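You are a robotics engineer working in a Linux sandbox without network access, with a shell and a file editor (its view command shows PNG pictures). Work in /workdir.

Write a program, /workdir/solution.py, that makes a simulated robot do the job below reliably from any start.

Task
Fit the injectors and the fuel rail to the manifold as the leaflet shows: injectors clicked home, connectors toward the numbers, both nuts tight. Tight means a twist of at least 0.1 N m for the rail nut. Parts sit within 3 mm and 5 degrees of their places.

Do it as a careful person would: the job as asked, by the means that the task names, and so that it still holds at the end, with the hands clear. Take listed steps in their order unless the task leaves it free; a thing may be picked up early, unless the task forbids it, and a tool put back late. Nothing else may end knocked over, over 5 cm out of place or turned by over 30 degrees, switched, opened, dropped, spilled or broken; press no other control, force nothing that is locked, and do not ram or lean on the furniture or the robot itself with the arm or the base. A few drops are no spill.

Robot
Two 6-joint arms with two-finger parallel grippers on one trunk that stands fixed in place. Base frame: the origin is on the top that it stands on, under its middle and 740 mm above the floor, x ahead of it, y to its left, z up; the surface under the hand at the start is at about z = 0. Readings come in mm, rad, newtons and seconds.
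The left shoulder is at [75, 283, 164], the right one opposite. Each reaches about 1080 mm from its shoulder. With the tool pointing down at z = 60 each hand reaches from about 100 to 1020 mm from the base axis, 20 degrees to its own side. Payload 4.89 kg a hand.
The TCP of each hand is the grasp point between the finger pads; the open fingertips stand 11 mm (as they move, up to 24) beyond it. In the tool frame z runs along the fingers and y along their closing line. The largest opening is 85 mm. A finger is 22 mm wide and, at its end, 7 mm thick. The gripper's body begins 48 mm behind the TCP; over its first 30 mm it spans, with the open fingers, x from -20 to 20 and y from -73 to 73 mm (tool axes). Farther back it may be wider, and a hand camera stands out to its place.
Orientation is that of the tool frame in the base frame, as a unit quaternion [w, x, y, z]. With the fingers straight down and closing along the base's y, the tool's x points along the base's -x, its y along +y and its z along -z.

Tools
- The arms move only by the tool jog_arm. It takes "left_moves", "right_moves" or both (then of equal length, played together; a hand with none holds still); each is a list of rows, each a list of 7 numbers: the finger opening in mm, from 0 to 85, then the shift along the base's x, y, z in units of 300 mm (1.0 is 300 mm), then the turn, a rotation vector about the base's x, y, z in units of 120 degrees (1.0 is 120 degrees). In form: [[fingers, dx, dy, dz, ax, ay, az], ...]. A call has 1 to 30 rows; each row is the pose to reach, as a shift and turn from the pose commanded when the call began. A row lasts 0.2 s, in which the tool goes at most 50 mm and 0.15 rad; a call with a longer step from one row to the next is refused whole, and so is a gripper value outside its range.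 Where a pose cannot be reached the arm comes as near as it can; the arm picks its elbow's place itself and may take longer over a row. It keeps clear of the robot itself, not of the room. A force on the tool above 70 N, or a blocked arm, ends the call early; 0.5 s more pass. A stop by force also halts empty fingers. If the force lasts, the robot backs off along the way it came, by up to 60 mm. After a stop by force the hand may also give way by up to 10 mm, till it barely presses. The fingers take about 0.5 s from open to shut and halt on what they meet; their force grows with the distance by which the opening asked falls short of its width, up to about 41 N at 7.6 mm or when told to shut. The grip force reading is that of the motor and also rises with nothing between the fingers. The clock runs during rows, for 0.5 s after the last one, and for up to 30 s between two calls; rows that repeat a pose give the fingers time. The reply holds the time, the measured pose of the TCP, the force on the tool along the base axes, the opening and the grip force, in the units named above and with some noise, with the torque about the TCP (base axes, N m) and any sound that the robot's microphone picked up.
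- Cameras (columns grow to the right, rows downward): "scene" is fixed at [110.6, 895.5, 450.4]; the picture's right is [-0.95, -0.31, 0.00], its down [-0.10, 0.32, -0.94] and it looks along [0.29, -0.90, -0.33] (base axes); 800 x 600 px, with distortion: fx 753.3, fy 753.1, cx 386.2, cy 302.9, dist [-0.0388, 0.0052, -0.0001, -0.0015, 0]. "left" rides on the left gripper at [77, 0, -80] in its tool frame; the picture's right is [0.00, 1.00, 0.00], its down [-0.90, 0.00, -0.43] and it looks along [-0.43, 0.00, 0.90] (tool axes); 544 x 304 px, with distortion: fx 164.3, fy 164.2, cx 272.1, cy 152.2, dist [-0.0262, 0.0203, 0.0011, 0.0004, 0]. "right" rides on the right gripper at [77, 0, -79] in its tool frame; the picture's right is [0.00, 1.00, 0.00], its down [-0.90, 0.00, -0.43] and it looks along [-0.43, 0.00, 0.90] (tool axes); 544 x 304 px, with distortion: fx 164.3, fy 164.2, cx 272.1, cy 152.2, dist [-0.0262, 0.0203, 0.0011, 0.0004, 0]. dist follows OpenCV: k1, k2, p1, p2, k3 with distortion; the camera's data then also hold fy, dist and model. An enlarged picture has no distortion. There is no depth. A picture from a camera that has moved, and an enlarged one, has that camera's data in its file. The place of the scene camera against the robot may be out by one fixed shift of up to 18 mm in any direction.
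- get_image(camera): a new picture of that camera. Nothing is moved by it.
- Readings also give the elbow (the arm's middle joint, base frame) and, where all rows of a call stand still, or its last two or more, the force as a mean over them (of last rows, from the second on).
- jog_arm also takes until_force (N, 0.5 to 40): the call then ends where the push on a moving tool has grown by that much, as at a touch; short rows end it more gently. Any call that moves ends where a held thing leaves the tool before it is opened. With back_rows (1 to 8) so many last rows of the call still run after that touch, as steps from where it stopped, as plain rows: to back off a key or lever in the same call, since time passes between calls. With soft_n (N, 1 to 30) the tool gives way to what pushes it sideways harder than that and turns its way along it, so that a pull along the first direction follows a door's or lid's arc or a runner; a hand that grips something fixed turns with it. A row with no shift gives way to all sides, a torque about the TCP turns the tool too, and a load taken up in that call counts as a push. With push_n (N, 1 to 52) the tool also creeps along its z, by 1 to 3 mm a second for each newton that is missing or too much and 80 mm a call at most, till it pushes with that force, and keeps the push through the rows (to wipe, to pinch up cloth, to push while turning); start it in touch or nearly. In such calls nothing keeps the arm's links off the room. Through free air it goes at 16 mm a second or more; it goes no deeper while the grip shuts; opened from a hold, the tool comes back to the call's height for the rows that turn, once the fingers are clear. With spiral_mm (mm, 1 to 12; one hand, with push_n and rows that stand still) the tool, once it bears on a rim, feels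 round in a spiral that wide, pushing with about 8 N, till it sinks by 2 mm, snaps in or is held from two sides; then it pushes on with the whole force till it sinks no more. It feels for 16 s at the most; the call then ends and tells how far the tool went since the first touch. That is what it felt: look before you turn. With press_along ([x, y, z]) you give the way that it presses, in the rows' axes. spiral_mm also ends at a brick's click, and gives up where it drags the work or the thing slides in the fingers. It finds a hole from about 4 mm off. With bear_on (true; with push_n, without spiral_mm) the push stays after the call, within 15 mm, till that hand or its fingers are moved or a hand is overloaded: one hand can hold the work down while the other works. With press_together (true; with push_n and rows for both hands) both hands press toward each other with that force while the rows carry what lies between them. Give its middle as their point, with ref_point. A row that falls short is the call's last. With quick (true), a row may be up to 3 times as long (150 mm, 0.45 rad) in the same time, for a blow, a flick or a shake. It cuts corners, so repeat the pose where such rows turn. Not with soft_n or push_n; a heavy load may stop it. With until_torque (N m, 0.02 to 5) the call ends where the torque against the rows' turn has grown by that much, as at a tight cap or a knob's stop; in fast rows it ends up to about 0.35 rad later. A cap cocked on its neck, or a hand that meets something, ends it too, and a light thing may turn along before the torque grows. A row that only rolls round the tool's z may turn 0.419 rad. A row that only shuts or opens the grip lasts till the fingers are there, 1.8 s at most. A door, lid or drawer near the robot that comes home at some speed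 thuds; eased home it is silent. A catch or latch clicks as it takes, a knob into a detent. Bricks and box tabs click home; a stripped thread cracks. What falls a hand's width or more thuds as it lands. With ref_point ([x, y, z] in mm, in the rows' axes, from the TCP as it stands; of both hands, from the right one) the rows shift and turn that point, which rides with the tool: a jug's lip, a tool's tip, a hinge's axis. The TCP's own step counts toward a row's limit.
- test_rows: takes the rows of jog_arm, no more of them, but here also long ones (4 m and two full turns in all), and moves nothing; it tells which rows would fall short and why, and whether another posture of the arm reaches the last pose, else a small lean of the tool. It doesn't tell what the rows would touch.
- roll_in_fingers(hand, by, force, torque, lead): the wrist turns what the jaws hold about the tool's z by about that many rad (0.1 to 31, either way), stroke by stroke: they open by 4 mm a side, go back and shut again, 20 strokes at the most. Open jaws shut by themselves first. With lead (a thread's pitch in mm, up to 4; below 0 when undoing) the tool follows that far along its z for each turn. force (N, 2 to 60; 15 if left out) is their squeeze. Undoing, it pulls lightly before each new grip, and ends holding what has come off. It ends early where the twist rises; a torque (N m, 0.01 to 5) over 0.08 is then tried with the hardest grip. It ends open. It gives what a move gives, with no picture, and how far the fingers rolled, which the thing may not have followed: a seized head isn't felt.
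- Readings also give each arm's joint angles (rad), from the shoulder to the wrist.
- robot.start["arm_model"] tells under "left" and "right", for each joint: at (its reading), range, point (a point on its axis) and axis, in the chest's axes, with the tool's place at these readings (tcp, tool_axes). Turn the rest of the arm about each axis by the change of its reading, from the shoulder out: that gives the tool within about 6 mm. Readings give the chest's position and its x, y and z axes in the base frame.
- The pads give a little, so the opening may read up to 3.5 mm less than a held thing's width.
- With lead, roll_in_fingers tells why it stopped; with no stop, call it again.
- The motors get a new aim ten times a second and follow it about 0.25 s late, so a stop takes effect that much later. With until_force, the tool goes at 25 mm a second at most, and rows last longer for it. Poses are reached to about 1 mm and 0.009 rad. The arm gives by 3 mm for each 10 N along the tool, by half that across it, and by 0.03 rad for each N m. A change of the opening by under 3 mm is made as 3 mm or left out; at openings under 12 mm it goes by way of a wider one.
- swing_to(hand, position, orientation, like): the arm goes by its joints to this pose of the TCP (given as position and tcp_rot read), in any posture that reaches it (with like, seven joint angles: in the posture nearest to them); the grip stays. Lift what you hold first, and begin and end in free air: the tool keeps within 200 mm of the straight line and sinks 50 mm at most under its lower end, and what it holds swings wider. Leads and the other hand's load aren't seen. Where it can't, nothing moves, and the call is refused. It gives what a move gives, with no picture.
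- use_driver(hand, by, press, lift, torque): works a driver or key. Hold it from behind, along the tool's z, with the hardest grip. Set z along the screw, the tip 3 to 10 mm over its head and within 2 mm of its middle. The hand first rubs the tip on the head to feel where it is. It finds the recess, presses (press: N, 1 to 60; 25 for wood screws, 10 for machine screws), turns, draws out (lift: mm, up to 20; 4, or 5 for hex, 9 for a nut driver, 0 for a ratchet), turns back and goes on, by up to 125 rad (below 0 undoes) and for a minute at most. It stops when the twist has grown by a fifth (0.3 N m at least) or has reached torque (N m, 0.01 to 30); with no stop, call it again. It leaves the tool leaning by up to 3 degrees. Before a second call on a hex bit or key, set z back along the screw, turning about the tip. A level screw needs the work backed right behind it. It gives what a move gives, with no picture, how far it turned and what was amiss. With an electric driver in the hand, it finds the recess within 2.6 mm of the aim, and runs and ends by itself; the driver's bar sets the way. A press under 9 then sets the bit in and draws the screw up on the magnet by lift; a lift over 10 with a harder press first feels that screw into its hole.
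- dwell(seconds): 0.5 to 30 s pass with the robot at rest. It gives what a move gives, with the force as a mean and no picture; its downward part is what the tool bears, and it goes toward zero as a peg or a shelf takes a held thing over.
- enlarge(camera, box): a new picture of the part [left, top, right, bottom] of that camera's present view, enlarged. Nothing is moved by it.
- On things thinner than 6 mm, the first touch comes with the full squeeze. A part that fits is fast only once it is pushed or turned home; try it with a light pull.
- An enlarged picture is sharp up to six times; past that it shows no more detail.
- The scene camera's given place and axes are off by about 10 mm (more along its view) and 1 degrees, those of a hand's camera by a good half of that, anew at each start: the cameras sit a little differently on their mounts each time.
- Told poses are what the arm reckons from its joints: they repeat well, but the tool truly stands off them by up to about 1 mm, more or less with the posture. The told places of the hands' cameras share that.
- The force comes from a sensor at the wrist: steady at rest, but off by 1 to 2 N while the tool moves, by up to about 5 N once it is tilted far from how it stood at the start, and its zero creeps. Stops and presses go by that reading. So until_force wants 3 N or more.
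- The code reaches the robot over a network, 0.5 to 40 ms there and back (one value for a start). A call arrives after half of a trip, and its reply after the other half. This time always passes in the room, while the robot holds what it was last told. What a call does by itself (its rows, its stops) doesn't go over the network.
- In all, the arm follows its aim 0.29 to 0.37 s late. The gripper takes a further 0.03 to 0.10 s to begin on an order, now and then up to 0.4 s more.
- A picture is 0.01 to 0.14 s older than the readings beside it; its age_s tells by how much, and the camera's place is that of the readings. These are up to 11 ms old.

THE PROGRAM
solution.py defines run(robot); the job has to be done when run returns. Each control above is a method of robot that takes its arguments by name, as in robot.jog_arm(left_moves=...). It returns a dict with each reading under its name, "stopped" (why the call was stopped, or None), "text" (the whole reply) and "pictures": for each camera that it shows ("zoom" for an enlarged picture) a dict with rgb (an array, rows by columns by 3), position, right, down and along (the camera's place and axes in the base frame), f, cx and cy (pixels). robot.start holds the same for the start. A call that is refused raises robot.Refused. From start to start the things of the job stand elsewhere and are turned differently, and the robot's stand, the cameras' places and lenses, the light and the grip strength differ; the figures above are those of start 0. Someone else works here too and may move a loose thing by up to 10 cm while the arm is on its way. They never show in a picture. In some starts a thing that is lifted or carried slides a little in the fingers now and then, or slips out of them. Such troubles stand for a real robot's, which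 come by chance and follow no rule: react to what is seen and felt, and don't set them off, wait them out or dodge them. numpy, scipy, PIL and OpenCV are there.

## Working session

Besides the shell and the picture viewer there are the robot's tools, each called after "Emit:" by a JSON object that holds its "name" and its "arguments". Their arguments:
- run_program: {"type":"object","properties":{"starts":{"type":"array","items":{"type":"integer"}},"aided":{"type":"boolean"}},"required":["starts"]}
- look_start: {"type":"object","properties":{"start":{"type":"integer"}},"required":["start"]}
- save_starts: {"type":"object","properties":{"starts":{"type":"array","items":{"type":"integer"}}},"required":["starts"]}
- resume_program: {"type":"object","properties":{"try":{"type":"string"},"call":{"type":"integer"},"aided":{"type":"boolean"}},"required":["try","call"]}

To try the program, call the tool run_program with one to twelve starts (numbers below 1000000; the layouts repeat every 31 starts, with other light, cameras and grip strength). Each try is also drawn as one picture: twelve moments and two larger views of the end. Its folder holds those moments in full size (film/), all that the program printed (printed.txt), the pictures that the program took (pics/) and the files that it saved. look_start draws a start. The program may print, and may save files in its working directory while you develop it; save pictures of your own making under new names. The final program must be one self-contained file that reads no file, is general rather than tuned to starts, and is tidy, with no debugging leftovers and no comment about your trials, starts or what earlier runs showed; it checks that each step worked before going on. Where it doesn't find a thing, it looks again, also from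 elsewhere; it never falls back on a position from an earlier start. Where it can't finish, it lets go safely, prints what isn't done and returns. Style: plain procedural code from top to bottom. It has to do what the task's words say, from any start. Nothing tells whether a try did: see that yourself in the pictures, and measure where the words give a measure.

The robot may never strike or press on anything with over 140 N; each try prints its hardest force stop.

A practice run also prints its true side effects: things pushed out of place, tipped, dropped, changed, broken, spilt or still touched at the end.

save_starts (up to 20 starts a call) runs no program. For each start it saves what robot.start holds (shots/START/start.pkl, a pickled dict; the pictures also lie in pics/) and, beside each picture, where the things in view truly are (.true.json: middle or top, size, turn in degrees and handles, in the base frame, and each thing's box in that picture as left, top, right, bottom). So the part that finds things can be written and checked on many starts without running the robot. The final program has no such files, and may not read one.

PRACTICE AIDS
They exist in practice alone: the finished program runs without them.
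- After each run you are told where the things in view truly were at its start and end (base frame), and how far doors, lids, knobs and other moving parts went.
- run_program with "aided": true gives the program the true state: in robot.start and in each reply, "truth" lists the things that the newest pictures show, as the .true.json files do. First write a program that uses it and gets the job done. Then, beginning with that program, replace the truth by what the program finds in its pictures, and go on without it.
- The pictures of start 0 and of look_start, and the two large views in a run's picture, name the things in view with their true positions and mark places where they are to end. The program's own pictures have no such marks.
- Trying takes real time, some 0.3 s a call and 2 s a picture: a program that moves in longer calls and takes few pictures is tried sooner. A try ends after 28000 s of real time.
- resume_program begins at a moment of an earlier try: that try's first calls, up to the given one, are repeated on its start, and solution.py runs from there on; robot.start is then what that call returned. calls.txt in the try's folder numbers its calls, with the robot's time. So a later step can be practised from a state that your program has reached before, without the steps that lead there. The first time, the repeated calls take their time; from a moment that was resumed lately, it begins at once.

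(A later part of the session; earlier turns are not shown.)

```bash
cd /workdir && cat runs/013_start0/log.txt | grep -v "until_force': 8} |  |" | sed 's/np.float64//g; s/stopped in row//; s/(right hand): the force on the tool changed by as much as//; s/(left hand): the force on the tool changed by as much as w//' | cut -c1-200
```

```text
[c56 t107 r8] confirm [292.83  77.63  14.63  91.77 -51.67 -28.89] 0.83 0.85 [-0.06  2.46 -0.5   2.97 -0.33  9.49]
[c58 t110 r12] confirm [292.86  77.62  14.4   90.23 -53.3  -27.24] 0.82 0.82 [-0.01 -0.23  0.05 -0.31  0.1   2.4 ]
[c58 t110 r12] grip right -0.7 10.6 [  3.6   17.88  27.68  52.05 -63.57  65.82] 26
[c66 t120 r23]    jog_arm right {'until_force': 5} |  7   | [] [210.5, 0.8, 28.0] F [-0.7, 1.5, 0.9] M [-0.17, -0.15, 0.04] op 13.3 40.2
[c66 t122 r23]    off right [ 1.46  0.08 -5.61 -0.12  0.01 -0.14] F [-0.7, 1.5, 0.9]
[c72 t129 r30] confirm [232.66  18.13  10.37  87.02 -29.99 -41.14] 0.82 0.83 [ 0.17 -0.44 -0.08  1.44  0.17  5.76]
[c74 t132 r32] confirm [232.55  18.05  10.46  86.84 -30.01 -40.83] 0.84 0.87 [-0.03  0.09  0.14 -0.14  0.15  0.27]
[c74 t132 r32] grip right -0.7 0.5 [ -2.02  16.52 -16.8   74.94 -66.32  74.03] 32
[c84 t148 r48] measured [-0.21 -1.08  0.64  0.8   0.33  1.89] 0.73 [(0.79), (0.89)]
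[c84 t148 r48] room [6.9]
[c87 t154 r54] both [1.5, 0.6, -0.1] [-1.2, 0.8, -4.6] 19.5 18.9
[c94 t169 r71] measured [-0.21 -0.4  -0.61 -0.47 -0.33  1.02] 0.76 [(0.44), (0.86)]
[c96 t171 r75]    jog_arm left {'until_force': 8} |  11 (left hand): the force on the tool changed by as much as  | [] [335.3, 144.4, 97.3] F [0.0, -0.5, 0.2] M [0.05, -0.02, 0.01] op 19.5 40.8
[c96 t174 r75]    off left [ 0.57 -0.   -7.12 -0.07  0.17  0.21] F [0.0, -0.5, 0.2]
[c96 t174 r75] touch [ 0.72 -0.1   1.11 -0.08 -0.17 -0.22]
[c97 t174 r77]    jog_arm left {'push_n': 18, 'soft_n': 3} |  | [] [335.3, 144.3, 97.1] F [-1.8, -0.1, 18.4] M [0.04, 0.09, 0.02] op 19.5 40.1
[c98 t176 r79]    jog_arm left {'push_n': 28, 'soft_n': 3} |  | [] [335.8, 144.1, 97.0] F [-2.6, 0.9, 29.2] M [0.07, 0.11, 0.02] op 19.5 40.6
[c98 t178 r79]    off left [-0.5  -0.19 -7.29 -0.23  0.35 -0.  ] F [-2.6, 0.9, 29.2]
[c99 t178 r81]    jog_arm left {'push_n': 40, 'soft_n': 3} |  | ['heard: snap'] [335.7, 144.0, 94.3] F [-2.5, 0.6, 36.6] M [0.11, 0.06, 0.01] op 19.5 40.8
[c99 t179 r81]    off left [ 0.11 -0.09 -7.7   0.11 -0.23  0.  ] F [-2.5, 0.6, 36.6]
[c99 t179 r81] pressed True [ 0.31  0.3  -1.89 -0.08 -0.17 -0.22]
[c100 t182 r82]    off left [  0.     0.   -13.9   -0.11   0.     0.  ] F [0.0, -0.4, -0.1]
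[c101 t183 r83]    off left [ 2.24  1.04 14.37  0.12  0.34 -0.  ] F [-0.1, -0.4, -1.3]
[c104 t184 r85] seated [ 0.4  -0.01 -0.58 -0.03  0.08 -0.51] 0.88 [([328.0, 144.0, 72.0], -91.0, 0)]
[c109 t194 r92] confirm [453.46 107.02  11.83  48.43 -78.95 -83.66] 0.76 0.77 [-0.17 -0.14 -0.15  0.16 -0.07  8.76]
[c111 t196 r95] confirm [453.57 106.82  11.93  48.54 -78.52 -84.03] 0.79 0.81 [ 0.16  0.11 -0.15 -0.33  0.1  -0.32]
[c111 t196 r95] grip left -0.7 1.5 [  1.97  18.43 -19.02  60.44 -67.23  67.4 ] 32
[c121 t215 r115] measured [-0.52 -0.37 -0.12  0.79  1.25  2.64] 0.72 [(0.92), (0.73)]
[c121 t215 r115] room [8.58]
[c124 t221 r121] both [0.8, -2.8, 0.1] [1.9, -0.2, -2.4] 19.5 18.9
[c131 t236 r136] measured [-0.25 -0.54 -0.23 -0.46 -0.15 -0.38] 0.82 [(0.47), (0.83)]
[c133 t237 r140]    jog_arm right {'until_force': 8} |  11  | [] [334.7, 67.9, 96.8] F [0.2, 0.1, 0.5] M [0.02, -0.01, 0.0] op 19.5 40.9
[c133 t240 r140]    off right [ 0.31 -0.1  -7.12  0.05  0.06 -0.28] F [0.2, 0.1, 0.5]
[c133 t240 r140] touch [ 0.34  0.07  1.12  0.05 -0.07  0.28]
[c134 t240 r143]    jog_arm right {'push_n': 18, 'soft_n': 3} |  | ['heard: snap'] [334.9, 68.0, 95.6] F [-1.4, 0.7, 16.4] M [-0.07, 0.0, -0.03] op 19.5 40.3
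[c134 t242 r143] pressed True [ 0.1  -0.07 -0.08 -0.07  0.05  0.16]
[c135 t243 r144]    off right [ 0.    0.   -7.4   0.11  0.   -0.  ] F [-0.6, 0.2, 0.0]
[c136 t244 r145]    off right [ 1.12 -0.73  7.7   0.    0.    0.  ] F [0.3, 0.3, -0.6]
[c139 t245 r147] seated [ 0.13 -0.2  -0.25 -0.47  0.01  0.69] 0.85 [([328.0, 68.0, 72.0], -90.0, 0), ([328.0, 144.0, 72.0], -91.0, 0)]
[c144 t257 r156] confirm [430.76 302.97  10.19  87.93 -24.76 -32.27] 0.76 0.69 [-0.11 -0.22  0.25  2.11 -0.    3.09]
[c146 t260 r159] confirm [430.78 303.04  10.28  87.64 -24.63 -32.25] 0.76 0.77 [-0.04  0.08 -0.07 -0.31  0.06  0.03]
[c146 t260 r159] grip left -0.7 0.4 [ -1.4   16.58 -16.84  73.26 -67.32  72.55] 32
[c156 t277 r176] measured [-0.22 -0.58 -0.06  0.43  0.34  0.96] 0.73 [(0.87), (0.75)]
[c156 t277 r176] room [5.87]
[c159 t284 r183] both [-0.2, -3.0, 0.3] [1.8, -0.8, -2.1] 19.5 18.9
[c166 t298 r200] measured [-0.48 -0.35 -0.69 -0.59  0.14 -0.08] 0.81 [(0.47), (0.83)]
[c168 t300 r205]    jog_arm right {'until_force': 8} |  11  | [] [335.0, -7.7, 96.6] F [-0.1, -0.1, 2.0] M [0.03, -0.03, 0.01] op 19.5 41.4
[c168 t303 r205]    off right [ 0.01  0.05 -6.97  0.08 -0.05 -0.19] F [-0.1, -0.1, 2.0]
[c168 t303 r205] touch [-0.   -0.07  0.97  0.08  0.05  0.19]
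[c169 t303 r207]    jog_arm right {'push_n': 18, 'soft_n': 3} |  | [] [334.8, -7.7, 96.4] F [-1.3, -2.6, 18.6] M [-0.04, 0.03, 0.0] op 19.5 40.8
[c170 t305 r209]    jog_arm right {'push_n': 28, 'soft_n': 3} |  | ['heard: snap'] [334.5, -8.2, 95.6] F [-1.9, -1.2, 27.3] M [-0.05, -0.05, 0.03] op 19.5 40.9
[c170 t306 r209]    off right [ 0.31 -0.49 -6.6  -0.12  0.11 -0.11] F [-1.9, -1.2, 27.3]
[c170 t306 r209] pressed True [ 0.5   0.39 -0.03 -0.03  0.05  0.19]
[c171 t308 r210]    off right [ -0.    0.  -10.4   0.    0.    0. ] F [-0.8, -0.2, 0.7]
[c172 t309 r211]    off right [ 1.13 -1.53 10.41  0.11  0.46 -0.  ] F [-0.7, -0.6, 0.3]
[c175 t310 r213] seated [ 0.22 -0.13 -0.47 -0.42  0.03  0.64] 0.84 [([328.0, 68.0, 72.0], -90.0, 0), ([328.0, -8.0, 72.0], -90.0, 0), ([328.0, 144.0, 72.0], -91.0, 0)]
[c180 t324 r223] confirm [ 158.63  328.82    9.12   38.51 -109.5  -114.3 ] 0.8 0.8 [ 0.14 -0.26 -0.23  1.43 -0.    5.19]
[c183 t332 r229] confirm [ 158.27  328.93    9.29   36.2  -109.6  -112.7 ] 0.79 0.56 [0.22 0.19 0.28 0.22 0.08 2.26]
[c183 t332 r230] grip right -2.2 1.0 [ -1.46  16.58 -16.95  65.69  71.72 -65.49] 32
[c193 t353 r253] measured [-0.41 -0.4   0.52  0.51 -0.21  0.43] 0.74 [(0.79), (0.2)]
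[c193 t353 r253] room [6.5]
[c196 t359 r260] both [2.3, 0.4, -0.3] [-0.7, -0.5, -2.6] 19.5 18.9
[c203 t373 r277] measured [-0.7  -0.46 -0.84 -0.52  0.4   0.62] 0.72 [(0.3), (0.86)]
[c205 t375 r282]    jog_arm left {'until_force': 8} |  11 (left hand): the force on the tool changed by as much as  | [] [335.4, -83.6, 98.3] F [-0.2, -0.6, 0.0] M [0.05, 0.02, 0.0] op 19.5 40.3
[c205 t377 r282]    off left [ 0.34 -0.09 -7.62  0.07 -0.03 -0.01] F [-0.2, -0.6, 0.0]
[c205 t377 r282] touch [0.26 0.04 1.62 0.07 0.03 0.01]
[c206 t377 r284]    jog_arm left {'push_n': 18, 'soft_n': 3} |  | [] [335.6, -84.1, 98.0] F [-2.5, 0.4, 18.3] M [0.04, 0.1, 0.02] op 19.5 40.6
[c207 t379 r286]    jog_arm left {'push_n': 28, 'soft_n': 3} |  | ['heard: snap'] [335.1, -84.0, 97.0] F [-1.0, 0.6, 26.9] M [0.16, 0.11, 0.03] op 19.5 40.7
[c207 t381 r286]    off left [ 0.49  0.1  -6.4  -0.   -0.23 -0.11] F [-1.0, 0.6, 26.9]
[c207 t381 r286] pressed True [ 0.51  0.29  0.32 -0.27  0.15  0.12]
[c208 t383 r288]    off left [  0.     0.   -10.4    0.     0.11  -0.  ] F [0.3, -0.1, -0.3]
[c209 t384 r289]    off left [ 1.23  2.06 12.1  -0.11  0.46 -0.  ] F [-0.4, 0.1, -1.4]
[c212 t385 r291] seated [ 0.39  0.27  0.35 -0.05  0.09 -0.25] 0.88 [([328.0, 68.0, 72.0], -90.0, 0), ([328.0, -8.0, 72.0], -90.0, 0), ([328.0, -84.0, 72.0], -90.0, 0), ([328.0, 144.0, 72.0], -91.0, 0)
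[c217 t397 r301] confirm [ 202.32 -195.62   -0.      0.     -0.   -106.7 ] 0.75 0.68 [ 0.09  0.12 -0.    0.    0.   -0.08]
[c219 t401 r304] confirm [ 202.29 -195.64   -0.      0.     -0.   -106.68] 0.78 0.88 [ 0.02 -0.03 -0.    0.    0.    0.02]
[c219 t401 r304] grip right -0.7 0.5 [  -0.      0.     35.17  127.28 -127.28    0.  ] 40
```

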